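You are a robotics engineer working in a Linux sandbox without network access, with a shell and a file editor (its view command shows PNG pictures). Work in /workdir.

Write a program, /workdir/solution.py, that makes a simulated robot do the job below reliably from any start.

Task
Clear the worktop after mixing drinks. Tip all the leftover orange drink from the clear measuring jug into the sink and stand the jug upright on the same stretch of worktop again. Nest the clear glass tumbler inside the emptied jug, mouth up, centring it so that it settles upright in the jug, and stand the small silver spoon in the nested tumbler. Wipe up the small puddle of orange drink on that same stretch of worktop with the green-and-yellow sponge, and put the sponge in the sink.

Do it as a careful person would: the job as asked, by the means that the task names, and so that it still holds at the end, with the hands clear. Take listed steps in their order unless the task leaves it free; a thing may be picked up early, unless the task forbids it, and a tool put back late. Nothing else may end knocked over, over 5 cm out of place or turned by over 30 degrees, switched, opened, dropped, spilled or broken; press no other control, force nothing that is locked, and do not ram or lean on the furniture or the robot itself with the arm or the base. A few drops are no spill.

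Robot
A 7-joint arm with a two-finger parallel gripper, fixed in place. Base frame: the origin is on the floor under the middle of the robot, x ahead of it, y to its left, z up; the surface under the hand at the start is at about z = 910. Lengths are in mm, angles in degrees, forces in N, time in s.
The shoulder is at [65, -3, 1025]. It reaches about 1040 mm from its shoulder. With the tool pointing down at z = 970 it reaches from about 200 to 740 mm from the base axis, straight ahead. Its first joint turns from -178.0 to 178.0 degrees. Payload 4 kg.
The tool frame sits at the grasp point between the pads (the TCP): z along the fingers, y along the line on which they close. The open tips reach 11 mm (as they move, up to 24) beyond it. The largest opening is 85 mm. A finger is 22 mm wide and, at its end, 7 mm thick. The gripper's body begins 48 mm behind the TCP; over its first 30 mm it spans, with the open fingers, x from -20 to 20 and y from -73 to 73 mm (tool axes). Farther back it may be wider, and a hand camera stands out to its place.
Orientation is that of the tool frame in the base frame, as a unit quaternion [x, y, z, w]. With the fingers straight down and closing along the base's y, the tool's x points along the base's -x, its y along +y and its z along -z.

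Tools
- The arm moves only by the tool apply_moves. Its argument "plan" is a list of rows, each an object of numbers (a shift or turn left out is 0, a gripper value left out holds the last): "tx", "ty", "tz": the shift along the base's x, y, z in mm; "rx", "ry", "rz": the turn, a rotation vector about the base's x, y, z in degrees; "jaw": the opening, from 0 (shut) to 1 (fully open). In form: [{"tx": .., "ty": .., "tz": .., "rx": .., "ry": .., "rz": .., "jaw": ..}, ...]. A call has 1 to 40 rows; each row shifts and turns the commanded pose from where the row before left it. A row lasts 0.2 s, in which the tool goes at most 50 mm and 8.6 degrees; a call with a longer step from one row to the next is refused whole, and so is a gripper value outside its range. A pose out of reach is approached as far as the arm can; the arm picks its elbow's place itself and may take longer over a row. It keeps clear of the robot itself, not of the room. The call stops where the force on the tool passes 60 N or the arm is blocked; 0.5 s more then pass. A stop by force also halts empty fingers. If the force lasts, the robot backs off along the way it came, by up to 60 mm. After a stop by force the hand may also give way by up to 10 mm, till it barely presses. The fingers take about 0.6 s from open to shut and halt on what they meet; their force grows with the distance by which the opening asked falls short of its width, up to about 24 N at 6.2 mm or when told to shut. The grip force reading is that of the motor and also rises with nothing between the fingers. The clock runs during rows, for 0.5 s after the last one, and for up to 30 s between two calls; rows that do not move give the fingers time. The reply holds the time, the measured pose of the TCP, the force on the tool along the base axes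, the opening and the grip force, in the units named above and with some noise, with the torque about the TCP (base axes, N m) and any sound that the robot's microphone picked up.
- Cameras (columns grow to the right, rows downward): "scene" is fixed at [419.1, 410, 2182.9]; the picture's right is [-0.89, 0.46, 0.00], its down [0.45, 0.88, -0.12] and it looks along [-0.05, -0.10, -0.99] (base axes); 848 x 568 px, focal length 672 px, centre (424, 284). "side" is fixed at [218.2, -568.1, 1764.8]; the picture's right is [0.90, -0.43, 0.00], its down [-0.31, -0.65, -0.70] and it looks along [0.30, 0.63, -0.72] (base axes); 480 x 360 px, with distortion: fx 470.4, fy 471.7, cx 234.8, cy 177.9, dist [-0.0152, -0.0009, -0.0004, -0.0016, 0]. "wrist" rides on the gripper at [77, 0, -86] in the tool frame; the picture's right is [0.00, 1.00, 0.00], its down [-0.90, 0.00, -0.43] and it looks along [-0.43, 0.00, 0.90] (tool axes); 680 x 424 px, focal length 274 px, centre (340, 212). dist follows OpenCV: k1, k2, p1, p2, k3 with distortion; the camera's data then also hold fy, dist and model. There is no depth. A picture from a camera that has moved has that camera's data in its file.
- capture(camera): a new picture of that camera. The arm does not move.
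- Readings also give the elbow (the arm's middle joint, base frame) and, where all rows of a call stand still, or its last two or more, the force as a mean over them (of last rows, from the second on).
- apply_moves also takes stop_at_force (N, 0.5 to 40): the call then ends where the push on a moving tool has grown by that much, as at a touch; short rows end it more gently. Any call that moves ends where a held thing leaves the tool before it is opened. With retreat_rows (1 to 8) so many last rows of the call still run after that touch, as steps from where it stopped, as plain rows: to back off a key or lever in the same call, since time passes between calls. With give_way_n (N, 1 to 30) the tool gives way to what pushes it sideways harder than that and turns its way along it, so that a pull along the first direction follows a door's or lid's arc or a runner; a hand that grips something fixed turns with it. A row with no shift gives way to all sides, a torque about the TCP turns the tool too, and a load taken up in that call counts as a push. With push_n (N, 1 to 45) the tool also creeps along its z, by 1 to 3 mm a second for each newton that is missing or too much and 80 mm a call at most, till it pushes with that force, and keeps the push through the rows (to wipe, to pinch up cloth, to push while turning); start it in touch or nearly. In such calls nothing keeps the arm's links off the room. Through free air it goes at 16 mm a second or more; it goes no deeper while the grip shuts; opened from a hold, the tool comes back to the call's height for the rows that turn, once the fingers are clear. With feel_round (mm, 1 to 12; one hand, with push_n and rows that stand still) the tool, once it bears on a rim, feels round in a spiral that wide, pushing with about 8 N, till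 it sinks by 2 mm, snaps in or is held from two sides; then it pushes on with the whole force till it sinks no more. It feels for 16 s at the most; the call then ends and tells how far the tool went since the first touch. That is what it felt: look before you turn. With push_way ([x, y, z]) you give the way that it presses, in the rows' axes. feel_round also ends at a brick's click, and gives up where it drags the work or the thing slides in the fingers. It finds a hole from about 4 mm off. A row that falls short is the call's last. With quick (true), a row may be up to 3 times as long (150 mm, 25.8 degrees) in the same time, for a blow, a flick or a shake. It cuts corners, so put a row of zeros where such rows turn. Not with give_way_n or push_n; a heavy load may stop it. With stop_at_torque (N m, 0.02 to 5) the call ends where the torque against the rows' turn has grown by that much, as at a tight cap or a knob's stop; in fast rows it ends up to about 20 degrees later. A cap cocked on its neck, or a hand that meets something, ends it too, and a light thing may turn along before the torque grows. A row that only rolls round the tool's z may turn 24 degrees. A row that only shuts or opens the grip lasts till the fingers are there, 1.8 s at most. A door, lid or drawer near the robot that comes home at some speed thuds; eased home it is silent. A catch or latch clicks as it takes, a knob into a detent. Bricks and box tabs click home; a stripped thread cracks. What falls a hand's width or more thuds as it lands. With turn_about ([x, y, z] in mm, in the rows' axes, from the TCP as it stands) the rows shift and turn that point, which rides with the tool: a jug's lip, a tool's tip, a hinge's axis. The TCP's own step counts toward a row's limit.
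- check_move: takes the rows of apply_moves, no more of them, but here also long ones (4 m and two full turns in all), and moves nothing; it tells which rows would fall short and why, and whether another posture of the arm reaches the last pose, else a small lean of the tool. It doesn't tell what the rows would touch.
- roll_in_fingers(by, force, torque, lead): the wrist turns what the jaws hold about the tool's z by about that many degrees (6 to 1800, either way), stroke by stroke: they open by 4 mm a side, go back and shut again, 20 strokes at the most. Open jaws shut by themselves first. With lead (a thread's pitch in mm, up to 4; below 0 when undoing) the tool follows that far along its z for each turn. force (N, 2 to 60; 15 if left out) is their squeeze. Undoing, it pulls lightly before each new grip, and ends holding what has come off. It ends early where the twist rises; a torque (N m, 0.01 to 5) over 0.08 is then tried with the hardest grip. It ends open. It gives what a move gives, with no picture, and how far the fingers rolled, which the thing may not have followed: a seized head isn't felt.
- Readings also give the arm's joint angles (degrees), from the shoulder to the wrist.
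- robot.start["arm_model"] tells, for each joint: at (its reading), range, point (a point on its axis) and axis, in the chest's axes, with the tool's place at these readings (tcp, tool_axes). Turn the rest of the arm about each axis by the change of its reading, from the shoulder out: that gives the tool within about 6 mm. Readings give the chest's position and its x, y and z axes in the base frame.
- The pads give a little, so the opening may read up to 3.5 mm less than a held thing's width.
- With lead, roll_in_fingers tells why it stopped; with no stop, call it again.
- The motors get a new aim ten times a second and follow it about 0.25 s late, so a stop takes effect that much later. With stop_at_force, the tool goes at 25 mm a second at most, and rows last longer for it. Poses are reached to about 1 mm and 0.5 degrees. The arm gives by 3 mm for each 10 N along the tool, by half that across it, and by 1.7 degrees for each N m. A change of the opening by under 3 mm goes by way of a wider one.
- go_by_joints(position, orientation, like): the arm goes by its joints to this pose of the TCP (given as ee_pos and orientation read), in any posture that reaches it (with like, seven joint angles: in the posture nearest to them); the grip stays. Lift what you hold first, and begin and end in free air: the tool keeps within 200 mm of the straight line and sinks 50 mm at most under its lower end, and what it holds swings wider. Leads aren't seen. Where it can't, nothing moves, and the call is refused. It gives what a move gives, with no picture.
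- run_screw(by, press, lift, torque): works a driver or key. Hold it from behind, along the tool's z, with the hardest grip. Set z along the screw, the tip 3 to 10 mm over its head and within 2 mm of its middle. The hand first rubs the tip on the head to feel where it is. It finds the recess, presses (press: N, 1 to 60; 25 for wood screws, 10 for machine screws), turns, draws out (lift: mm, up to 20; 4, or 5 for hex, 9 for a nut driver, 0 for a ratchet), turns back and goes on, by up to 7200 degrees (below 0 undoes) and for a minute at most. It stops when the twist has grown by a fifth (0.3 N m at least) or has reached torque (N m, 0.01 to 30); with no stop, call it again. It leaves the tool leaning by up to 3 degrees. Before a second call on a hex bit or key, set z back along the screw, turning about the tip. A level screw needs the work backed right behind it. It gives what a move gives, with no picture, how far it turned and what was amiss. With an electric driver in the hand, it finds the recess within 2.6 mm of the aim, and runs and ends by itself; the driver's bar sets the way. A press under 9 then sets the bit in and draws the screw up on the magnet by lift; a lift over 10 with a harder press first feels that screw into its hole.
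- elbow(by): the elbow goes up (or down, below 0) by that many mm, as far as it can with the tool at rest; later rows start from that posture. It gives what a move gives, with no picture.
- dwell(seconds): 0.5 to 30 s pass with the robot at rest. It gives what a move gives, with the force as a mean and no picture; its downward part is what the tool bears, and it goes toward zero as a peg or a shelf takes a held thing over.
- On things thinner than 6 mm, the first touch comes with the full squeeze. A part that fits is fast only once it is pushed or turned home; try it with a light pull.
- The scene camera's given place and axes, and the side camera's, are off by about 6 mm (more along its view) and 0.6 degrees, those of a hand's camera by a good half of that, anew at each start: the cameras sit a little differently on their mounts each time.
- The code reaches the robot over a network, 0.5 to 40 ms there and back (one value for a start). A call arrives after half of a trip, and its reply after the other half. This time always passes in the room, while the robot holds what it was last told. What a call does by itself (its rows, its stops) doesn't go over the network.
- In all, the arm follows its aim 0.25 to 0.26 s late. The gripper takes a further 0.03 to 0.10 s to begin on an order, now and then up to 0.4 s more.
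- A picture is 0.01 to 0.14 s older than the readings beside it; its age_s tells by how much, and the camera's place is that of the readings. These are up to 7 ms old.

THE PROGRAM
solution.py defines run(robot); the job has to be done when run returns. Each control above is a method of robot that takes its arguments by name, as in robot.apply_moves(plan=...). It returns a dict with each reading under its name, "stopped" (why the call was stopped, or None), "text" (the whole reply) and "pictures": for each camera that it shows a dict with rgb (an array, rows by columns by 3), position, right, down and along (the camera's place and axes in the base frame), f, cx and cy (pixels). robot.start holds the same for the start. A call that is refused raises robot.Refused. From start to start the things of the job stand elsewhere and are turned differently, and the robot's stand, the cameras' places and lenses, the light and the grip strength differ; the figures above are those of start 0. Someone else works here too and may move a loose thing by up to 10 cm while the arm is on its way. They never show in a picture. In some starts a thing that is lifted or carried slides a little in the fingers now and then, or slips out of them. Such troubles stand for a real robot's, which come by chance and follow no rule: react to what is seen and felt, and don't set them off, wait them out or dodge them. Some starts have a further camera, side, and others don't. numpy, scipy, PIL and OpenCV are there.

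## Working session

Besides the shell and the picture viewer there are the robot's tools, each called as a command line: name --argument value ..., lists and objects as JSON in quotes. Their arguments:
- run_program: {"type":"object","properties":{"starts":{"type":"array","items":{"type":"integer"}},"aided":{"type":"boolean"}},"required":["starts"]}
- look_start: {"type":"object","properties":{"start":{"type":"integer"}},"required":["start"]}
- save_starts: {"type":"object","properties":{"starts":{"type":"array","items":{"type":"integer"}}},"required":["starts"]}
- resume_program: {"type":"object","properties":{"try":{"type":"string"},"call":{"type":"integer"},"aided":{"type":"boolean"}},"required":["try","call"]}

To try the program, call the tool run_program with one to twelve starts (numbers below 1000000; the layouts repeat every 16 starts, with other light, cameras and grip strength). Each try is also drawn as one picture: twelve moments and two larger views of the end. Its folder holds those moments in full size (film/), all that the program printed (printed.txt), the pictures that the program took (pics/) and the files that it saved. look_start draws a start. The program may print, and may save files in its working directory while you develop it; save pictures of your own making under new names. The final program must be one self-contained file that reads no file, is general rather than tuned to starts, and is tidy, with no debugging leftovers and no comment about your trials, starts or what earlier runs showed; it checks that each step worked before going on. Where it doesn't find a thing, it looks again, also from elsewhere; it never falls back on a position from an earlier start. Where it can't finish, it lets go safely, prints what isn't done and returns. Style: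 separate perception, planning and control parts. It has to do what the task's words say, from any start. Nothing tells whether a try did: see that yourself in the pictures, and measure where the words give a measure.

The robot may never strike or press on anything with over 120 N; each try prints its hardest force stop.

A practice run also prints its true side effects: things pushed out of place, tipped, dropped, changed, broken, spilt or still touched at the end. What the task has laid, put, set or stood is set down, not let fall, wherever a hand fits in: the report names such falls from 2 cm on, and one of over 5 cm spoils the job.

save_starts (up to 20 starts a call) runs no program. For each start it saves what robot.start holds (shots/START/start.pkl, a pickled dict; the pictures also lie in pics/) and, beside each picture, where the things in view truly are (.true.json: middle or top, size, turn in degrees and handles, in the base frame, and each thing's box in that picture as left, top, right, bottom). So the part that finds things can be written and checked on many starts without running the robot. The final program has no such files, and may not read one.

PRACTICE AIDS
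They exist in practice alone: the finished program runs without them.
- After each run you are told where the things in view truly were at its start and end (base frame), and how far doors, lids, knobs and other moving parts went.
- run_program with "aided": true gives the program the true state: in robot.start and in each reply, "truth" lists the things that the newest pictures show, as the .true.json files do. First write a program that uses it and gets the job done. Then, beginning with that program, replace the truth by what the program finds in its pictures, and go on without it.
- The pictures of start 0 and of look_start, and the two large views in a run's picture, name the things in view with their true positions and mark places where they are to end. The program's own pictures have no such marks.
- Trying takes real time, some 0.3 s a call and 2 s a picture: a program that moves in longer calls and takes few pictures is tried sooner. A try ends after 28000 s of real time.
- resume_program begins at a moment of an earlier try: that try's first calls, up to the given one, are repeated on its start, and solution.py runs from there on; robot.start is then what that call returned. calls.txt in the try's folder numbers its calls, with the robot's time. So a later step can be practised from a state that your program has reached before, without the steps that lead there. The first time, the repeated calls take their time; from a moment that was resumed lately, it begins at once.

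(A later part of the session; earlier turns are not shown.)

```bash
cd /workdir && cat src/c1_views.py src/e_control.py
```

```text
# =============================================================================================
# Perception
# =============================================================================================

def blur(image, sigma):
    return cv2.GaussianBlur(image, (0, 0), sigma)


def blur_where(image, where, sigma):
    """A blur that takes in only the pixels `where`."""
    weight = where.astype(np.float32)
    if image.ndim == 3:
        return blur(image * weight[..., None], sigma) / (blur(weight, sigma)[..., None] + 1e-4)
    return blur(image * weight, sigma) / (blur(weight, sigma) + 1e-4)


def shrink(mask, pixels):
    disc = cv2.getStructuringElement(cv2.MORPH_ELLIPSE, (2 * pixels + 1,) * 2)
    return cv2.erode(mask.astype(np.uint8), disc, borderValue=0) > 0


@dataclass
class Grid:
    """A level raster: columns run along a frame's x, rows along its y."""
    frame: np.ndarray
    xs: np.ndarray
    ys: np.ndarray

    @classmethod
    def over(cls, frame, x_range, y_range, cell):
        return cls(frame, np.arange(*x_range, cell), np.arange(*y_range, cell))

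    @classmethod
    def around(cls, centre, half, cell):
        return cls.over(pose(at_height(centre, 0)), (-half, half + cell / 2), (-half, half + cell / 2), cell)

    @property
    def cell(self):
        return self.xs[1] - self.xs[0]

    def place(self, column, row, z):
        column, row = np.broadcast_arrays(column, row)
        points = apply(self.frame, np.stack([self.xs[0] + column * self.cell, self.ys[0] + row * self.cell,
                                             0.0 * row], -1))
        points[..., 2] = z
        return points

    def index(self, points):
        """Column and row, not rounded."""
        return (apply(inverse(self.frame), points)[..., :2] - [self.xs[0], self.ys[0]]) / self.cell

    def points(self, z):
        return self.place(np.arange(len(self.xs)), np.arange(len(self.ys))[:, None], z)


class View:
    """One picture and its camera. `fix` corrects the camera's given place, in its own frame."""

    def __init__(self, picture, opening=None, fix=np.eye(4)):
        self.rgb = np.asarray(picture["rgb"], np.float32)
        self.given = pose(picture["position"], np.stack([picture[k] for k in ("right", "down", "along")], 1))
        self.focal, self.centre = picture["f"], np.array([picture["cx"], picture["cy"]]) - 0.5
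        self.fix = fix
        self.on_wrist = opening is not None
        self.clear = np.ones(self.rgb.shape[:2], np.uint8)
        if self.on_wrist:
            self.blank_fingers(opening)

    @property
    def camera(self):
        return self.given @ self.fix

    @property
    def place(self):
        return self.camera[:3, 3]

    def blank_fingers(self, opening):
        tip, half = fingertip(opening), opening / 2
        parts = [(11, [(half, tip), (half + 8, tip), (half, tip - 40), (half + 9, tip - 40)]),
                 (19, [(half, tip - 42), (half + 10, tip - 42), (half - 4, tip - 55), (8, -72), (40, -72)]),
                 (12, [(half, tip - 40), (half + 31, tip - 45), (70, -72), (30, -72)]),
                 (19, [(0, -58), (20, -58), (0, -72), (20, -72)])]
        mount = pose(CAMERA_ON_TOOL) @ spin(y=-CAMERA_PITCH) @ spin(z=90.0)
        for (width, outline), side in itertools.product(parts, (-1, 1)):
            corners = apply(inverse(mount), [(x, side * y, z) for y, z in outline for x in (-width, width)])
            pixels = self.centre + self.focal * corners[:, :2] / corners[:, 2:]
            cv2.fillConvexPoly(self.clear, cv2.convexHull(pixels.astype(np.int32)), 0)
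        self.clear = cv2.erode(self.clear, np.ones((25, 25), np.uint8))

    def project(self, points):
        local = apply(inverse(self.camera), points)
        depth = local[..., 2:]
        return np.where(depth > 5.0, self.centre + self.focal * local[..., :2] / np.maximum(depth, 5.0), -1e3)

    def lift(self, pixels, z, fix=None):
        """Where the rays through these pixels meet the level z."""
        camera = self.camera if fix is None else self.given @ fix
        flat = (np.asarray(pixels, float) - self.centre) / self.focal
        rays = flat @ camera[:3, :2].T + camera[:3, 2]
        return camera[:3, 3] + rays * (z - camera[2, 3]) / rays[..., 2:]

    def flatten(self, grid, z, image=None, steepest=62.0):
        """The picture as it would lie on the level z, and where it can be trusted."""
        points = grid.points(z)
        pixels = self.project(points).astype(np.float32)
        flat = cv2.remap(self.rgb if image is None else image, pixels, None, cv2.INTER_LINEAR,
                         borderMode=cv2.BORDER_REPLICATE)
        seen = cv2.remap(self.clear, pixels, None, cv2.INTER_NEAREST) > 0
        return flat, seen & (unit(self.place - points)[..., 2] > np.cos(np.radians(steepest)))


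def log_grey(rgb):
    return np.log(rgb.mean(-1) + 12.0)


def grain(flat, seen, fine=0.7, coarse=6.0):
    """The stone's speckle, free of shading and exposure."""
    grey = log_grey(flat)
    return np.where(seen, blur_where(grey, seen, fine) - blur_where(grey, seen, coarse), 0).astype(np.float32)


def summit(scores):
    """Column, row and value of the highest score, to a fraction of a cell."""
    row, column = np.unravel_index(np.argmax(scores), scores.shape)

    def refine(line, k):
        if not 0 < k < len(line) - 1:
            return float(k)
        return k + 0.5 * (line[k - 1] - line[k + 1]) / min(line[k - 1] - 2 * line[k] + line[k + 1], -1e-9)

    return refine(scores[row], column), refine(scores[:, column], row), float(scores[row, column])


def match_speckle(a, b, grid, z, reach, size=18):
    """Pixels of two views that show the same patches of the worktop, at most `reach` mm apart."""
    layers = []
    for view in (a, b):
        flat, seen = view.flatten(grid, z, steepest=55.0)
        layers += [grain(flat, seen), seen]
    grain_a, seen_a, grain_b, seen_b = layers
    slack = int(np.ceil(reach / grid.cell))
    edge, pairs = size + slack, []
    for row in range(edge, len(grid.ys) - edge, 2 * size):
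        for column in range(edge, len(grid.xs) - edge, 2 * size):
            inner = np.s_[row - size:row + size + 1, column - size:column + size + 1]
            outer = np.s_[row - edge:row + edge + 1, column - edge:column + edge + 1]
            if seen_a[inner].all() and seen_b[outer].mean() > 0.9 and grain_a[inner].std() > 0.07:
                x, y, likeness = summit(cv2.matchTemplate(grain_b[outer], grain_a[inner], cv2.TM_CCOEFF_NORMED))
                if likeness > 0.55 and max(abs(x - slack), abs(y - slack)) < slack - 0.5:
                    pairs.append((column, row, column + x - slack, row + y - slack))
    pairs = np.reshape(pairs, (-1, 4))
    return a.project(grid.place(*pairs.T[:2], z)), b.project(grid.place(*pairs.T[2:], z))


def small_move(x):
    return pose(x[:3], turn(x[3:6]))


def calibrate_wrist(views, kitchen):
    """The error of the hand camera's mount, and the worktop's height: those that make the stone's
    speckle lie in the same place in all the views."""
    grid = Grid.over(kitchen, (SINK_PLATE[1], FAR_END), (FRONT_EDGE, BACK_WALL), 1.4)
    x = np.zeros(7)
    for reach in (26.0, 4.0):
        matches = [(a, b, *match_speckle(a, b, grid, kitchen[2, 3] + x[6], reach))
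                   for a, b in itertools.combinations(views, 2)]

        def misfit(x):
            fix, z = small_move(x), kitchen[2, 3] + x[6]
            gaps = [(a.lift(pa, z, fix) - b.lift(pb, z, fix))[:, :2].ravel() for a, b, pa, pb in matches]
            return np.concatenate(gaps + [0.3 * x / [4, 4, 4, 0.5, 0.5, 0.5, 5]])

        for scale in (3.0, 0.4):
            x = optimize.least_squares(misfit, x, loss="cauchy", f_scale=scale).x
        for view in views:
            view.fix = small_move(x)
    DEBUG('wrist', x.round(2), len(misfit(x)) // 2, np.median(np.abs(misfit(x))).round(2))
    return small_move(x), kitchen[2, 3] + x[6]


def calibrate_scene(scene, views, kitchen):
    """The error of the fixed camera's place, from the calibrated hand camera's views."""
    grid, z = Grid.over(kitchen, (SINK_PLATE[1], FAR_END), (FRONT_EDGE, BACK_WALL), 2.2), kitchen[2, 3]
    x = np.zeros(6)
    for reach in (45.0, 7.0):
        matches = [(view, *match_speckle(view, scene, grid, z, reach, size=14)) for view in views]
        places = np.concatenate([view.lift(pixels, z) for view, pixels, _ in matches])
        pixels = np.concatenate([pixels for _, _, pixels in matches])

        def misfit(x):
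            gaps = (scene.lift(pixels, z, small_move(x)) - places)[:, :2].ravel()
            return np.concatenate([gaps, 0.5 * x / [6, 6, 12, 0.6, 0.6, 0.6]])

        for scale in (10.0, 0.8):
            x = optimize.least_squares(misfit, x, loss="cauchy", f_scale=scale).x
        scene.fix = small_move(x)
    DEBUG('scene', x.round(2), len(places), np.median(np.abs(misfit(x))).round(2))
    return scene.fix


# =============================================================================================
# Control
# =============================================================================================

class Trouble(Exception):
    """A step did not go as planned; the job looks again and retries it."""


class Arm:
    """The robot's controls. Rows are relative, so the commanded pose is kept here as `aim`."""

    def __init__(self, robot):
        self.robot = robot
        self.reading = robot.start
        self.aim = self.pose

    @property
    def pose(self):
        return pose(self.reading["ee_pos"], Rotation.from_quat(self.reading["orientation"]).as_matrix())

    @property
    def joints(self):
        return np.array(self.reading["joint angles"])

    @property
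    def opening(self):
        return self.reading["grip_width"]

    @property
    def force(self):
        return np.array(self.reading["contact_force"])

    def astray(self):
        """How far the tool is from its aim; a degree counts as 3 mm."""
        off = inverse(self.aim) @ self.pose
        return np.linalg.norm(off[:3, 3]) + 3.0 * np.linalg.norm(turn_vector(off[:3, :3]))

    @staticmethod
    def row(a, b):
        step = np.concatenate([b[:3, 3] - a[:3, 3], turn_vector(b[:3, :3] @ a[:3, :3].T)])
        return dict(zip(("tx", "ty", "tz", "rx", "ry", "rz"), map(float, step)))

    def follow(self, path, speed=150.0, turning=35.0, touch=None, rest=2):
        """Leads the tool through the poses, then rests. Returns why it stopped early, or None."""
        stops = [self.aim]
        for goal in np.reshape(path, (-1, 4, 4)):
            step = np.array(list(self.row(stops[-1], goal).values()))
            seconds = max(np.linalg.norm(step[:3]) / speed, np.linalg.norm(step[3:]) / turning)
            stops += list(between(stops[-1], goal, max(1, int(np.ceil(seconds / 0.2 - 0.05)))))
        stops += [stops[-1]] * rest
        options = {"stop_at_force": touch} if touch else {}
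        for first in range(0, len(stops) - 1, 40):
            part = stops[first:first + 41]
            self.reading = self.robot.apply_moves(plan=[self.row(a, b) for a, b in zip(part, part[1:])], **options)
            self.aim = part[-1]
            why = self.reading["stopped"] or ("the arm fell short" if self.astray() > 20.0 else None)
            if why:
                self.aim = self.pose
                return why
        return None

    def go(self, path, **how):
        """Like follow, for moves that nothing should stop."""
        why = self.follow(path, **how)
        if why:
            raise Trouble(why)

    def feel(self, goal, force, speed=12.0):
        """Moves slowly toward a pose till something is touched. Tells whether anything was."""
        why = self.follow(goal, speed=speed, touch=force, rest=0)
        if why and "the force on the tool" not in why:
            raise Trouble(why)
        return why is not None

    def swing(self, goal, joints):
        """Goes to a pose by the joints."""
        try:
            self.reading = self.robot.go_by_joints(
                position=goal[:3, 3].tolist(), orientation=Rotation.from_matrix(goal[:3, :3]).as_quat().tolist(),
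                like=joints.tolist())
        except self.robot.Refused as refusal:
            raise Trouble(refusal) from None
        self.aim = goal
        if self.reading["stopped"] or self.astray() > 20.0:
            self.aim = self.pose
            raise Trouble(self.reading["stopped"] or "the arm fell short")

    def grip(self, opening, rows=3):
        self.reading = self.robot.apply_moves(plan=[{"jaw": float(opening) / FULLY_OPEN}] * rows)
        return self.opening

    def rest(self, seconds=0.5):
        self.reading = self.robot.dwell(seconds=seconds)

    def picture(self, camera):
        return self.robot.capture(camera=camera)["pictures"][camera]
```

```bash
cd /workdir && cat src/d_planning.py
```

```text
# =============================================================================================
# Planning
# =============================================================================================

class Kinematics:
    """The arm's joints, from the model that the robot gives. Leading shapes broadcast."""

    def __init__(self, start):
        model = start["arm_model"]
        chest = pose(start["chest position"], np.array(start["chest axes"]).T)
        self.axes = unit(np.array(model["axis"]) @ chest[:3, :3].T)
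        self.points = apply(chest, model["point"])
        self.given = np.array(model["at"])
        self.low, self.high = np.array(model["range"]).T
        self.tool = pose(apply(chest, model["tcp"]), Rotation.from_quat(start["orientation"]).as_matrix())
        _, points, tool = self.frames(np.zeros(7))
        self.shoulder = at_height(points[0], points[1, 2])
        self.upper, self.fore, self.hand = np.diff([*points[[1, 3, 5], 2], tool[2, 3]])

    def frames(self, q):
        """The joints' axes, a point on each, and the tool's pose."""
        turns = turn((q - self.given)[..., None] * self.axes)
        links = pose(self.points - np.einsum("...ij,...j->...i", turns, self.points), turns)
        chain, axes, points = np.eye(4), [], []
        for j in range(7):
            chain = chain @ links[..., j, :, :]
            axes.append(chain[..., :3, :3] @ self.axes[j])
            points.append(chain[..., :3, :3] @ self.points[j] + chain[..., :3, 3])
        return np.stack(axes, -2), np.stack(points, -2), chain @ self.tool

    def track(self, q, goal, rounds=2):
        """The posture that the arm slides into from q when its tool is led to a nearby pose."""
        for _ in range(rounds):
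            axes, points, tool = self.frames(q)
            error = np.concatenate([(goal[..., :3, 3] - tool[..., :3, 3]) / 300.0, np.radians(
                turn_vector(goal[..., :3, :3] @ np.swapaxes(tool[..., :3, :3], -1, -2)))], -1)
            jacobian = np.concatenate([np.cross(axes, tool[..., None, :3, 3] - points) / 300.0, axes], -1)
            normal = np.swapaxes(jacobian, -1, -2) @ jacobian + 1e-3 * np.eye(6)
            q = q + np.degrees((jacobian @ np.linalg.solve(normal, error[..., None]))[..., 0])
        return q

    def elbow_up(self, goal):
        """The posture for a pose with the elbow straight up, and how far the pose is within reach."""
        wrist = goal[..., :3, 3] - self.hand * goal[..., :3, 2] - self.shoulder
        span = np.linalg.norm(wrist, axis=-1)
        bend = np.arccos(np.clip((span ** 2 - self.upper ** 2 - self.fore ** 2) / (2 * self.upper * self.fore),
                                 -0.99, 0.99))
        lean = np.arccos(wrist[..., 2] / span) \
            - np.arctan2(self.fore * np.sin(bend), self.upper + self.fore * np.cos(bend))
        forearm = spin(z=bearing(wrist)) @ spin(y=np.degrees(lean + bend))
        r = (inverse(forearm) @ goal @ spin(z=180.0))[..., :3, :3]
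        q = np.stack([np.radians(bearing(wrist)), lean, 0 * lean, bend, -np.arctan2(r[..., 1, 2], r[..., 0, 2]),
                      np.arccos(np.clip(r[..., 2, 2], -1, 1)), -np.arctan2(r[..., 2, 1], -r[..., 2, 0])], -1)
        q = np.degrees(q)
        flipped = np.abs(q[..., 4]) > 135.0
        q[..., 4:] = np.where(flipped[..., None], wrap(q[..., 4:] * [1, -1, 1] + [180, 0, 180]), q[..., 4:])
        return q, self.upper + self.fore - span

    def ease(self, q):
        """1 or more where every joint is well off its ends and the arm off its singular postures."""
        to_ends = np.minimum(q - self.low, self.high - q)
        room = (to_ends - [5, 5, 5, 6, 6, 1, 6]) / [15, 15, 15, 16, 20, 6, 20]
        return np.minimum(room.min(-1), 0.25 + np.abs(q[..., 5]) / 20.0)


def hand_balls(opening):
    """Balls (x, y, z, radius) in the tool frame that cover the hand: its pads, and the rest."""
    tip, half = fingertip(opening), opening / 2
    pads = [(x, s * (half + 3.5), tip - back, 5.5) for x in (-6, 6) for s in (-1, 1) for back in (5, 24)]
    rest = [ball for s in (-1, 1) for ball in (
        (0, s * (half + 18), tip - 52, 15), (0, s * 58, -75, 16), (0, s * 20, -70, 22), (62, s * 25, -152, 26))]
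    rest += [(75, 0, -92, 20), (-46, 0, -105, 24), (0, 0, -105, 40), (0, 0, -150, 44), (0, 0, -200, 46),
             (0, 0, -255, 46), (0, 0, -309, 58)]
    return np.array(pads, float), np.array(rest, float)


# Each loose thing as upright posts along its x: x, radius, height.
POSTS = {"jug": [(0, 61, 145), (55, 18, 145), (-82, 20, 130)],
         "tumbler": [(0, 40, 92)],
         "spoon": [(-80, 15, 8), (-50, 15, 12), (-20, 15, 15), (10, 15, 18), (45, 20, 18), (74, 21, 16)],
         "sponge": [(-20, 37, 32), (20, 37, 32)]}

# Each of them as balls, for when it is carried: x, y, z, radius.
BALLS = {"jug": [(0, 0, 50, 55), (0, 0, 95, 58), (55, 0, 130, 16), (-85, 0, 115, 17), (-90, 0, 70, 14)]
                + [(*(38 * heading(a)[:2]), 11, 12) for a in range(0, 360, 45)]
                + [(*(48 * heading(a)[:2]), 134, 12) for a in range(45, 360, 45)],
         "tumbler": [(0, 0, 55, 40)] + [(*(24 * heading(a)[:2]), 10, 11) for a in range(0, 360, 60)],
         "spoon": [(-88, 0, 3, 7), (-30, 0, 10, 7), (10, 0, 14, 7), (50, 0, 10, 18), (77, 0, 10, 18)],
         "sponge": [(x, y, 15, 16) for x in (-30, 0, 30) for y in (-15, 15)]}


class Room:
    """What must not be hit, in the kitchen frame: the walls, the worktop with the sink's bowl,
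    and upright posts (x, y, radius, bottom, top) for the tap and the loose things."""

    def __init__(self, things, without=()):
        self.to_kitchen = inverse(things.kitchen)
        loose = [(*apply(self.to_kitchen, at_height(post, 0))[:2], post[2], 0, post[3])
                 for post in things.bystanders]
        for name, posts in POSTS.items():
            place = getattr(things, name)
            if place is not None and name not in without:
                loose += [(*apply(self.to_kitchen @ place, [x, 0, 0])[:2], radius, 0, top) for x, radius, top in posts]
        self.posts = np.array(TAP + loose, np.float32)

    def gap(self, centres, radii, worktop=True):
        """The least free distance of some balls, which are along the last axis but one."""
        x, y, z = np.moveaxis(apply(self.to_kitchen, centres).astype(np.float32), -1, 0).copy()
        free = np.minimum(BACK_WALL - y, SIDE_WALL - x)
        if worktop:
            inset = np.minimum(SINK_HALF[0] - np.abs(x), SINK_HALF[1] - np.abs(y))
            aside = np.maximum(np.maximum(inset, FRONT_EDGE - y), 0.0)
            over = z - np.where(x < SINK_PLATE[1], 6.0, 0.0)
            free = np.minimum(free, np.where(over > 0, np.hypot(over, aside),
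                                             np.where(aside > 0, np.minimum(aside, z + SINK_DEPTH), over)))
        for px, py, radius, bottom, top in self.posts:
            out, above = np.sqrt((x - px) ** 2 + (y - py) ** 2) - radius, np.maximum(z - top, bottom - z)
            free = np.minimum(free, np.sqrt(np.maximum(out, 0) ** 2 + np.maximum(above, 0) ** 2)
                              + np.minimum(np.maximum(out, above), 0))
        return (free - radii).min(-1)


class NoPlan(Exception):
    """No candidate is within reach and clear of the room."""


@dataclass
class Plan:
    path: np.ndarray            # poses of the tool
    joints: np.ndarray          # the posture at each
    badness: float
    index: int                  # which candidate it is
    grasp: np.ndarray           # the tool's pose in the frame of the thing that it takes or holds


def combinations(*options):
    """One flat array for each option, running through all their combinations."""
    return [grid.ravel() for grid in np.meshgrid(*options, indexing="ij")]


def chain(*parts):
    """Joins single poses (candidates x 4 x 4) and runs of poses into one path for each candidate."""
    parts = [part if part.ndim == 4 else np.reshape(part, (-1, 1, 4, 4)) for part in parts]
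    count = max(len(part) for part in parts)
    return np.concatenate([np.broadcast_to(part, (count,) + part.shape[1:]) for part in parts], 1)


def carry(start, position, swing, steps):
    """Poses from `start` straight to a position, turning about the vertical by `swing`, however far."""
    t = np.arange(1, steps + 1) / steps
    origin = start[..., None, :3, 3]
    return pose(origin + t[:, None] * (position[..., None, :] - origin),
                spin(z=t * np.asarray(swing)[..., None])[..., :3, :3] @ start[..., None, :3, :3])


def shortfall(value):
    """Zero along a path whose values all reach 1, and growing as they fall under it."""
    short = np.maximum(1.0 - value, 0.0) ** 2
    return short.max(-1) + 0.5 * short.mean(-1)


class Judge:
    """Rates candidate paths by following them with the arm's model through the room."""

    def __init__(self, kinematics, room, opening, load=None, load_on_worktop=True):
        self.kinematics, self.room, self.opening = kinematics, room, opening
        self.load, self.load_on_worktop = load, load_on_worktop

    def body(self, q):
        """Balls over the hand, but for its pads, and over the arm; and the tool's poses."""
        _, points, tool = self.kinematics.frames(q)
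        rest = hand_balls(self.opening)[1]
        t = np.array([0.25, 0.5, 0.75, 1.0])[:, None]
        forearm = points[..., 5:6, :] + t * (points[..., 3:4, :] - points[..., 5:6, :])
        centres = np.concatenate([apply(tool, rest[:, :3]), forearm], -2)
        return centres, np.concatenate([rest[:, 3], [50, 50, 52, 62]]), tool

    def gaps(self, q, grasp):
        """The free distances of the robot and of its load, which it holds at `grasp`."""
        centres, radii, tool = self.body(q)
        pads = hand_balls(self.opening)[0]
        robot = np.minimum(self.room.gap(centres, radii),
                           self.room.gap(apply(tool, pads[:, :3]), pads[:, 3], worktop=False) + 8.0)
        if self.load is None:
            return robot, np.full_like(robot, 99.0)
        balls = np.array(BALLS[self.load], float)
        held = apply(tool @ inverse(grasp)[:, None], balls[:, :3])
        return robot, self.room.gap(held, balls[:, 3], worktop=not self.load_on_worktop)

    def rate(self, q, ease, grasp):
        robot, load = self.gaps(q, grasp)
        badness = shortfall(ease) + shortfall(robot / 25.0) + 0.7 * shortfall(load / 25.0)
        return np.where((ease.min(-1) > 0) & (robot.min(-1) > 2.0) & (load.min(-1) > -8.0), badness, np.inf)

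    def best(self, paths, cost=0.0, start=None, grasp=np.eye(4), count=1):
        """The best few paths. The arm begins each in the posture `start`, or else elbow up."""
        kinematics = self.kinematics
        cost, grasp = np.broadcast_to(cost, len(paths)), np.broadcast_to(grasp, (len(paths), 4, 4))
        q, reach = kinematics.elbow_up(paths)
        ease = np.where(reach > 1.0, kinematics.ease(q), -1.0)
        rough = cost + shortfall(ease) + (np.abs(np.diff(q, axis=1)) > 90.0).any((1, 2))
        if start is not None:
            start = np.broadcast_to(start, (len(paths), 7))
            ease = np.minimum(ease + 0.3, 1.0)
        keep = np.argsort(rough)[:600]
        keep = keep[ease[keep].min(-1) > 0]
        if len(keep):
            rough = cost[keep] + self.rate(q[keep], np.maximum(ease[keep], 1e-3), grasp[keep]) \
                + 0.5 * (rough - cost)[keep]
            keep = keep[np.argsort(rough)[:min(np.isfinite(rough).sum(), 60 + 2 * count)]]
        if not len(keep):
            raise NoPlan("nothing within reach")
        now = q[keep, 0] if start is None else start[keep]
        postures = []
        for goal in np.moveaxis(paths[keep], 1, 0):
            now = kinematics.track(now, goal, 4)
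            postures.append(now)
        q = np.stack(postures, 1)
        missed = np.abs(kinematics.frames(q)[2] - paths[keep]).max((-1, -2)) > 1.0
        badness = cost[keep] + self.rate(q, np.where(missed, -1.0, kinematics.ease(q)), grasp[keep])
        plans = [Plan(paths[keep[k]], q[k], float(badness[k]), int(keep[k]), grasp[keep[k]])
                 for k in np.argsort(badness)[:count] if np.isfinite(badness[k])]
        if not plans:
            raise NoPlan("no clear way")
        return plans
```

```bash
cd /workdir && cat src/d_steps.py
```

```text
OPENINGS = {"jug": 34.0, "tumbler": FULLY_OPEN, "spoon": 30.0, "sponge": FULLY_OPEN}     # on the way in
TUMBLER_BITE = 14.0                 # how far the fingertips reach down the tumbler when it is nested
SPOON_TIP = np.array([SPOON_LENGTH / 2, 0.0, 8.0])
SPONGE_SQUEEZE = 44.0
POUR_ANGLE = 108.0
STANDOFF = 60.0                     # the hand stops this far from a thing for a last look


def backed_off(tools, distance):
    """The tool drawn back from a grasp, half along its fingers and half upward."""
    return pose(unit(UP - tools[..., :3, 2]) * distance) @ tools


def jug_grasps():
    """Pinches of the rim, clear of the spout and the handle, leaning along the rim; and their costs."""
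    around, side, tilt = combinations([s * a for a in range(60, 151, 15) for s in (-1, 1)], [-90, 90],
                                      [0.0, 15.0, 30.0, 40.0])
    grasps = spin(z=around) @ shift(JUG_RIM - 2.5, 0, JUG_HEIGHT - 14.0) @ spin(y=JUG_FLARE) \
        @ hand_down(side, tilt) @ shift(z=-8.0)
    return grasps, 0.25 * (tilt / 40.0) ** 2 + 0.2 * ((np.abs(around) - 130.0) / 70.0) ** 2


def tumbler_grasps(tilts=(0.0, 10.0), bite=TUMBLER_BITE):
    """Across the rim, from above or leaning."""
    yaw, tilt = combinations(np.arange(0, 360, 10.0), tilts)
    return shift(z=TUMBLER_HEIGHT) @ hand_down(yaw, tilt) @ shift(z=bite - fingertip(2 * TUMBLER_RIM)), tilt / 60.0


def spoon_grasps(tilts=(0.0, 10.0, 20.0), hold=-40.0):
    """Across the handle where it has risen off the worktop, which the fingertips' lowest corner touches."""
    side, tilt, roll, skew = combinations([0.0, 180.0], tilts, [0.0, -7.0, 7.0, -14.0, 14.0], [0.0, -10.0, 10.0])
    low = 11.0 * np.abs(np.sin(np.radians(tilt))) + 10.0 * np.abs(np.sin(np.radians(roll)))
    grasps = shift(x=hold, z=low) @ spin(x=roll) @ spin(z=skew) @ spin(y=-tilt) @ hand_down(side) \
        @ shift(z=-fingertip(OPENINGS["spoon"]))
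    return grasps, 0.3 * ((tilt - 7.0) / 15.0) ** 2 + (roll / 14.0) ** 2 + np.abs(skew) / 30.0


def sponge_grasps():
    """Across its width, with a good part of it left under the fingertips."""
    side, tilt, roll, skew = combinations([0.0, 180.0], [0.0, 10.0, 20.0, 30.0, 40.0, 48.0],
                                          [0.0, -8.0, 8.0], [0.0, -10.0, 10.0, -18.0, 18.0])
    low = 11.0 * np.sin(np.radians(tilt)) + 30.0 * np.abs(np.sin(np.radians(roll)))
    grasps = shift(z=9.0 + low) @ spin(x=roll) @ hand_down(side + skew, tilt) @ shift(z=-fingertip(SPONGE_SQUEEZE))
    return grasps, (tilt / 50.0) ** 2 + np.abs(roll) / 16.0 + (skew / 20.0) ** 2


def gather(picks):
    """Last poses, grasps, last postures and badnesses of some picks, as arrays."""
    return [np.array(column) for column in zip(*[(p.path[-1], p.grasp, p.joints[-1], p.badness) for p in picks])]


class Planner:
    """Chooses views, grasps and paths. The path of a pick is: standoff, grasp, then the lift."""

    def __init__(self, start):
        self.kinematics = Kinematics(start)

    def judge(self, things, opening, load=None, without=(), **options):
        return Judge(self.kinematics, Room(things, (load, *without)), opening, load, **options)

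    def outward(self, point):
        return bearing(np.asarray(point) - self.kinematics.shoulder)

    def reach(self, point):
        return np.linalg.norm((np.asarray(point) - self.kinematics.shoulder)[..., :2], axis=-1)

    # ---- Looking and travelling

    def view(self, things, target, distance, roll=0.0, lean=0.0, high=6.0):
        """A pose from which the hand camera sees the target, `high` degrees over the picture's middle.
        The line of sight leans outward by about `lean`; the picture's top is about `roll` from outward."""
        leans, rolls, more = combinations(np.arange(-20, 51, 5.0), np.arange(-90, 91, 15.0), [0.0, 50.0, 100.0])
        tools = pose(target) @ spin(z=self.outward(target)) @ spin(y=-leans) @ shift(z=distance + more) \
            @ hand_down(rolls, CAMERA_PITCH - high) @ pose(-CAMERA_ON_TOOL)
        cost = np.abs(leans - lean) / 60.0 + np.abs(rolls - roll) / 300.0 + more / 150.0
        return self.judge(things, FULLY_OPEN).best(chain(tools), cost)[0]

    def route(self, things, start, goal, opening, load=None, grasp=np.eye(4)):
        """Postures, not far apart, that lead from one posture to another clear of the room."""
        kinematics, judge = self.kinematics, self.judge(things, opening, load, load_on_worktop=False)
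        ends = kinematics.frames(np.stack([start, goal]))[2]
        up, back = combinations([0.0, 70.0, 140.0, 210.0], [0.0, 80.0, 160.0, 240.0])
        offsets = up[:, None] * UP - back[:, None] * heading(self.outward(ends[:, :3, 3]))[:, None]
        raised = np.broadcast_to(np.stack([start, goal])[:, None], (2, len(up), 7))
        for part in (0.33, 0.67, 1.0):
            raised = kinematics.track(raised, pose(part * offsets) @ ends[:, None], 3)
        first, second = combinations(np.arange(len(up)), np.arange(len(up)))
        stops = np.stack(np.broadcast_arrays(start, raised[0, first], raised[1, second], goal), 1)
        legs = [a[:, None] + np.linspace(0, 1, n)[:, None] * (b - a)[:, None]
                for a, b, n in zip(np.moveaxis(stops, 1, 0), np.moveaxis(stops, 1, 0)[1:], (4, 14, 4))]
        q = np.concatenate(legs, 1)
        gap = np.minimum(*judge.gaps(q, np.broadcast_to(grasp, (len(q), 4, 4))))
        wanted = np.clip(min(gap[0, 0], gap[0, -1]) - 3.0, 5.0, 35.0)
        detour = (up + back)[first] + (up + back)[second] + 60.0 * (first > 0) + 60.0 * (second > 0)
        badness = detour + 60.0 * np.maximum(wanted - gap.min(-1), 0.0)
        usable = (gap.min(-1) > min(gap[0, 0] - 1.0, 3.0)) \
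            & (np.minimum(stops - kinematics.low, kinematics.high - stops)[:, 1:3].min((1, 2)) > 0.5)
        if not usable.any():
            raise NoPlan("no clear route")
        k = np.argmin(np.where(usable, badness, np.inf))
        stops = stops[k, [True, first[k] > 0, second[k] > 0, True]]
        return [a + t * (b - a) for a, b in zip(stops, stops[1:])
                for t in np.linspace(0, 1, int(np.abs(b - a).max() / 55.0) + 2)[1:]]

    # ---- Taking things

    def picks(self, things, name, grasps, cost, lift, count):
        tools = getattr(things, name) @ grasps
        inward = -heading(self.outward(tools[:, :3, 3]))
        paths = chain(backed_off(tools, STANDOFF), tools, shift(z=15.0) @ tools, pose(lift * (UP + 0.3 * inward)) @ tools)
        return self.judge(things, OPENINGS[name], without=[name]).best(paths, cost, grasp=grasps, count=count)

    def jug_picks(self, things):
        """Good picks of the jug that differ from one another."""
        grasps, cost = jug_grasps()
        k, rise, draw = combinations(np.arange(len(grasps)), [45.0, 125.0], [0.0, 50.0, 100.0, 160.0])
        tools = things.jug @ grasps[k]
        lifted = pose(rise[:, None] * UP - draw[:, None] * heading(self.outward(things.jug[:3, 3]))) @ tools
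        clear = shift(z=20.0) @ tools
        paths = chain(backed_off(tools, 0.75 * STANDOFF), tools, clear, between(clear, lifted, 3))
        distinct = {}
        for pick in self.judge(things, OPENINGS["jug"], "jug").best(
                paths, cost[k] + draw / 800.0 + rise / 600.0, grasp=grasps[k], count=150):
            distinct.setdefault((k[pick.index], rise[pick.index]), pick)
        return list(distinct.values())[:36]

    def pick_for_use(self, things, name):
        """The pick that suits the thing's step best; its badness takes in that of the step."""
        if name == "jug":
            picks, use = self.jug_picks(things), self.pour
        elif name == "tumbler":
            picks, use = self.picks(things, name, *tumbler_grasps(), 25.0, 16), self.nest
        elif name == "spoon":
            picks, use = self.picks(things, name, *spoon_grasps(), 70.0, 12), self.stand
        else:
            picks, use = self.picks(things, name, *sponge_grasps(), 60.0, 10), self.wipe
        plan = use(things, *gather(picks))
        return replace(picks[plan.index], badness=plan.badness)

    def picks_to_fetch(self, things, name):
        """Picks that need only serve to bring the thing to a better place."""
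        if name == "jug":
            return self.jug_picks(things)[:6]
        if name == "tumbler":
            return self.picks(things, name, *tumbler_grasps((0.0, 10.0, 20.0, 30.0, 37.0, 45.0), 22.0), 30.0, 3)
        if name == "spoon":
            return self.picks(things, name, *spoon_grasps(np.arange(-30.0, 41.0, 10.0), 0.0), 40.0, 3)
        raise NoPlan(f"the {name} is out of reach")

    def pick(self, things, name, patience):
        """The pick for a thing's step; or, where that is worse than `patience` or cannot be had, a
        pick to fetch it first. Tells which of the two it is."""
        direct = None
        with suppress(NoPlan):
            direct = self.pick_for_use(things, name)
        if direct is None or direct.badness > patience:
            with suppress(NoPlan):
                for pick in self.picks_to_fetch(things, name):
                    with suppress(NoPlan):
                        plan = self.bring_near(things, name, pick.path[-1], pick.grasp, pick.joints[-1])
                        if direct is None or plan.badness + pick.badness < direct.badness:
                            return pick, False
        if direct is None:
            raise NoPlan(f"the hand cannot get at the {name}")
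        return direct, True

    # ---- Setting things down

    def places(self, things, name, space):
        """Poses on the worktop for a thing, within easy reach and out of the way; and their costs."""
        x, y, across = combinations(np.arange(SINK_PLATE[1] + 60.0, FAR_END - 60.0, 20.0),
                                    np.arange(FRONT_EDGE + 65.0, BACK_WALL - 60.0, 20.0),
                                    [-120.0, -90.0, -60.0, 60.0, 90.0, 120.0] if name == "jug" else range(0, 360, 30))
        spots = apply(things.kitchen, np.stack([x, y, 0 * x], -1))
        near = self.reach(spots) < 640.0
        spots, across = spots[near], across[near]
        places, posts = pose(spots) @ spin(z=self.outward(spots) + across), np.array(POSTS[name], float)
        centres = apply(places, posts[:, :1] * [1, 0, 0])
        local = apply(inverse(things.kitchen), centres)
        inside = (np.minimum(local[..., 1] - FRONT_EDGE, local[..., 0] - SINK_PLATE[1] + 25.0) - posts[:, 1]).min(-1)
        beside = Room(things, [name]).gap(centres + 5.0 * UP, posts[:, 1], worktop=False)
        dry = (np.linalg.norm(centres - things.puddle[:3, 3], axis=-1) - posts[:, 1]).min(-1) - things.puddle_radius
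        out = np.linalg.norm(centres[:, :, None, :2] - space[:, :2], axis=-1) - posts[:, 1:2]
        above = np.maximum(space[:, 2] - things.level - posts[:, 2:], 0.0)
        free = (np.hypot(np.maximum(out, 0.0), above) - space[:, 3]).min((1, 2), initial=99.0)
        cost = sum(np.maximum(1.0 - room, 0.0) ** 2 for room in (free / 35.0, beside / 55.0, inside / 60.0, dry / 35.0)) \
            + (np.maximum(self.reach(spots) - 500.0, 0) / 110.0) ** 2
        cost = np.where((inside > 20.0) & (beside > 10.0) & (dry > 8.0), cost, np.inf)
        keep = np.argsort(cost)[:min(np.isfinite(cost).sum(), 400)]
        return places[keep], cost[keep]

    def set_down(self, things, name, tool, grasp, posture, space, outlook):
        """The way of a held thing to a place that leaves a good outlook; the last pose stands it there."""
        places, cost = self.places(things, name, space)
        held = tool @ inverse(grasp)
        k, way, rise, draw = combinations(np.arange(len(places)), [-360.0, 0.0, 360.0], [40.0, 125.0, 175.0], [0.0, 80.0])
        swing = wrap(bearing(places[k, :3, 0]) - bearing(held[:3, 0])) + way
        keep = (np.abs(swing) < 270.0) & ((rise > 100.0) | (draw == 0.0))
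        k, swing, rise, draw = k[keep], swing[keep], rise[keep], draw[keep]
        start = pose(at_height(held[:3, 3], things.level) + rise[:, None] * UP
                     - draw[:, None] * heading(self.outward(held[:3, 3]))) @ spin(z=bearing(held[:3, 0]))
        travel = carry(start, places[k, :3, 3] + rise[:, None] * UP, swing, 8)
        paths = chain(start, travel, shift(z=20.0) @ places[k], places[k]) @ grasp
        cost = cost[k] + np.abs(swing) / 900.0 + rise / 600.0 + draw / 800.0
        judge, plans = self.judge(things, OPENINGS[name], name), []
        for group in sorted(set(zip(rise, draw))):
            among = np.flatnonzero((rise == group[0]) & (draw == group[1]))
            with suppress(NoPlan):
                plans += judge.best(paths[among], cost[among], posture, grasp, count=40)
        rated = []
        for plan in sorted(plans, key=lambda plan: plan.badness):
            if len(rated) == 10 or any(other.badness < plan.badness + 0.6 for other in rated):
                break
            if all(np.abs(other.path[-1] - plan.path[-1])[:3].dot([50, 50, 0, 1]).max() > 50.0 for other in rated):
                then = replace(things, **{name: plan.path[-1] @ inverse(grasp)})
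                rated.append(replace(plan, badness=plan.badness + outlook(then)))
        if not rated:
            raise NoPlan(f"no place for the {name}")
        return min(rated, key=lambda plan: plan.badness)

    def effort(self, things, name, may_fetch=False):
        """How hard the step with this thing will be."""
        with suppress(NoPlan):
            return self.pick_for_use(things, name).badness
        with suppress(NoPlan):
            if may_fetch:
                return 1.5 + self.picks_to_fetch(things, name)[0].badness
        return 10.0

    def bring_near(self, things, name, tool, grasp, posture):
        """To where the thing can be taken anew for its step."""
        return self.set_down(things, name, tool, grasp, posture, np.zeros((0, 4)), lambda then: self.effort(then, name))

    def stand_jug(self, things, tool, grasp, posture):
        """To where the tumbler and the spoon go in well, and the jug is not in the hand's way."""
        space = [np.append(things.puddle[:3, 3] + 100.0 * UP, things.puddle_radius + 70.0)[None]]
        bare = replace(things, jug=None)
        for name, grasps in (("tumbler", tumbler_grasps()), ("spoon", spoon_grasps()), ("sponge", sponge_grasps())):
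            with suppress(NoPlan):
                centres, radii, _ = self.judge(bare, OPENINGS[name]).body(self.picks(bare, name, *grasps, 40.0, 1)[0].joints[1])
                space.append(np.column_stack([centres, radii]))

        def outlook(then):
            nested = replace(then, tumbler=then.jug)
            return self.effort(then, "tumbler", True) + self.effort(nested, "spoon", True) + self.effort(nested, "sponge")

        return self.set_down(things, "jug", tool, grasp, posture, np.concatenate(space), outlook)

    # ---- The steps. Each takes ways of holding its thing, as `gather` gives them, and returns the
    # ---- best plan; the plan's index tells which of these ways it starts from.

    def pour(self, things, tools, grasps, postures, cost):
        """Ten poses lead over the sink; the rest tip the jug about its spout."""
        k, swing, x, height = combinations(np.arange(len(tools)), np.arange(-240, 241, 15.0), [10.0, 95.0], [55.0, 100.0])
        jugs = (tools @ inverse(grasps))[k]
        yaw = bearing(jugs[:, :3, 0]) + swing
        lip = apply(things.kitchen, np.stack([x, 0 * x - 50.0, height], -1)) - 25.0 * heading(yaw)
        high = lip * [1, 1, 0] + (jugs[:, 2, 3] + JUG_HEIGHT)[:, None] * UP
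        angles = np.linspace(0.0, POUR_ANGLE, 9)[1:]
        lips = high[:, None] + np.minimum(angles / 65.0, 1.0)[:, None] * (lip - high)[:, None]
        tipping = pose(lips) @ spin(z=yaw)[:, None] @ spin(y=angles) @ shift(-JUG_SPOUT, 0.0, -JUG_HEIGHT)
        travel = carry(pose(jugs[:, :3, 3]) @ spin(z=yaw - swing), high - JUG_SPOUT * heading(yaw) - JUG_HEIGHT * UP, swing, 10)
        plan = self.judge(things, 6.0, "jug", load_on_worktop=False).best(
            chain(travel, tipping) @ grasps[k][:, None], cost[k] + np.abs(swing) / 900.0 + height / 400.0,
            postures[k], grasps[k])[0]
        return replace(plan, index=k[plan.index])

    def nest(self, things, tools, grasps, postures, cost):
        """Nine poses lead up and over the jug; the rest down into it, a finger on the spout's side."""
        k, side, way, draw, lean = combinations(np.arange(len(tools)), [-90.0, 90.0], [-360.0, 0.0, 360.0],
                                                [0.0, 70.0, 140.0], [0.0, 10.0])
        swing = wrap(bearing(things.jug[:3, 0]) + side - bearing(np.cross(UP, tools[k, :3, 1]))) + way
        keep = np.abs(swing) < 200.0
        k, swing, draw, lean = k[keep], swing[keep], draw[keep], lean[keep]
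        held, height = tools[k] @ inverse(grasps[k]), things.level + JUG_HEIGHT + 22.0
        raised = pose(held[:, :3, 3] * [1, 1, 0] + height * UP - draw[:, None] * heading(self.outward(held[:, :3, 3]))) \
            @ spin(z=bearing(held[:, :3, 0]))
        travel = carry(raised, at_height(things.jug[:3, 3], height), swing, 6)
        down = between(travel[:, -1], shift(z=things.level + JUG_FLOOR + 40.0 - height) @ travel[:, -1], 4)
        rims = chain(between(held, raised, 3), travel, down) @ shift(z=TUMBLER_HEIGHT)
        share = np.array([0.33, 0.67] + [1.0] * 7 + [0.7, 0.35, 0.0, 0.0])
        rims[..., :3, :3] = turn((lean[:, None] * share)[..., None] * heading(self.outward(rims[..., :3, 3]) - 90.0)) \
            @ rims[..., :3, :3]
        paths = rims @ shift(z=-TUMBLER_HEIGHT) @ grasps[k][:, None]
        cost = cost[k] + np.abs(swing) / 600.0 + draw / 800.0 + lean / 25.0
        # The descent into the jug is close by design; only the way there must keep clear of it.
        outside = self.judge(things, FULLY_OPEN, "tumbler").best(paths[:, :9], cost, postures[k], grasps[k], count=40)
        chosen = [plan.index for plan in outside]
        plan = self.judge(things, FULLY_OPEN, without=["jug", "tumbler"]).best(
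            paths[chosen], [plan.badness for plan in outside], postures[k][chosen], grasps[k][chosen])[0]
        return replace(plan, index=k[chosen[plan.index]])

    def stand(self, things, tools, grasps, postures, cost):
        """The spoon, bowl down and leaning away from the hand, from over the jug to the tumbler's floor."""
        k, yaw, lean = combinations(np.arange(len(grasps)), np.arange(0, 360, 15.0), [8.0, 14.0, 20.0])
        floor = at_height(things.tumbler[:3, 3], things.level + JUG_FLOOR + TUMBLER_FLOOR)
        standing = pose(floor) @ spin(z=yaw) @ shift(x=0.6 * lean) @ spin(y=90.0 - lean) @ pose(-SPOON_TIP) @ grasps[k]
        entering = pose(TUMBLER_HEIGHT * UP - 0.5 * lean[:, None] * heading(yaw)) @ standing
        paths = chain(shift(z=JUG_HEIGHT + 10.0 - TUMBLER_HEIGHT) @ entering, entering, between(entering, standing, 2))
        wall = [(*point[:2], 3.0, JUG_HEIGHT) for point in apply(things.jug, JUG_RIM * heading(np.arange(0, 360, 15.0)))]
        wall += [(*apply(things.jug, [x, 0, 0])[:2], radius, top) for x, radius, top in POSTS["jug"][1:]]
        judge = self.judge(replace(things, bystanders=things.bystanders + wall), OPENINGS["spoon"], without=["spoon", "jug"])
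        plan = judge.best(paths, cost[k] + (20.0 - lean) / 60.0, grasp=grasps[k])[0]
        return replace(plan, index=k[plan.index])

    def wipe(self, things, tools, grasps, postures, cost):
        """The sponge over the puddle, on it, at the two ends of a stroke across it, and over it again."""
        k, yaw = combinations(np.arange(len(grasps)), np.arange(0, 360, 15.0))
        middle, half = pose(things.puddle[:3, 3]) @ spin(z=yaw), things.puddle_radius + 15.0
        paths = chain(shift(z=90.0) @ middle, middle, middle @ shift(y=half), middle @ shift(y=-half),
                      shift(z=90.0) @ middle) @ grasps[k][:, None]
        turning = np.abs(self.kinematics.elbow_up(paths[:, 0])[0] - postures[k]).max(-1)
        plan = self.judge(things, SPONGE_SQUEEZE, "sponge").best(paths, cost[k] + turning / 1500.0, grasp=grasps[k])[0]
        return replace(plan, index=k[plan.index])

    def into_sink(self, things, grasp, posture):
        """The sponge from over the sink down to its floor, beside the drain."""
        x, y, yaw = combinations([-110.0, -60.0, 0.0, 60.0, 110.0], [-70.0, -35.0, 0.0, 35.0], np.arange(0, 360, 15.0))
        lying = things.kitchen @ shift(x, y, -SINK_DEPTH) @ spin(z=yaw) @ grasp
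        above = shift(z=SINK_DEPTH + 70.0) @ lying
        cost = np.maximum(1 - np.hypot(x, y) / 100.0, 0) ** 2 + np.hypot(x - 80.0, y + 35.0) / 1500.0 \
            + np.abs(self.kinematics.elbow_up(above)[0] - posture).max(-1) / 1500.0
        return self.judge(things, FULLY_OPEN, "sponge").best(chain(above, between(above, lying, 5)), cost, grasp=grasp)[0]
```

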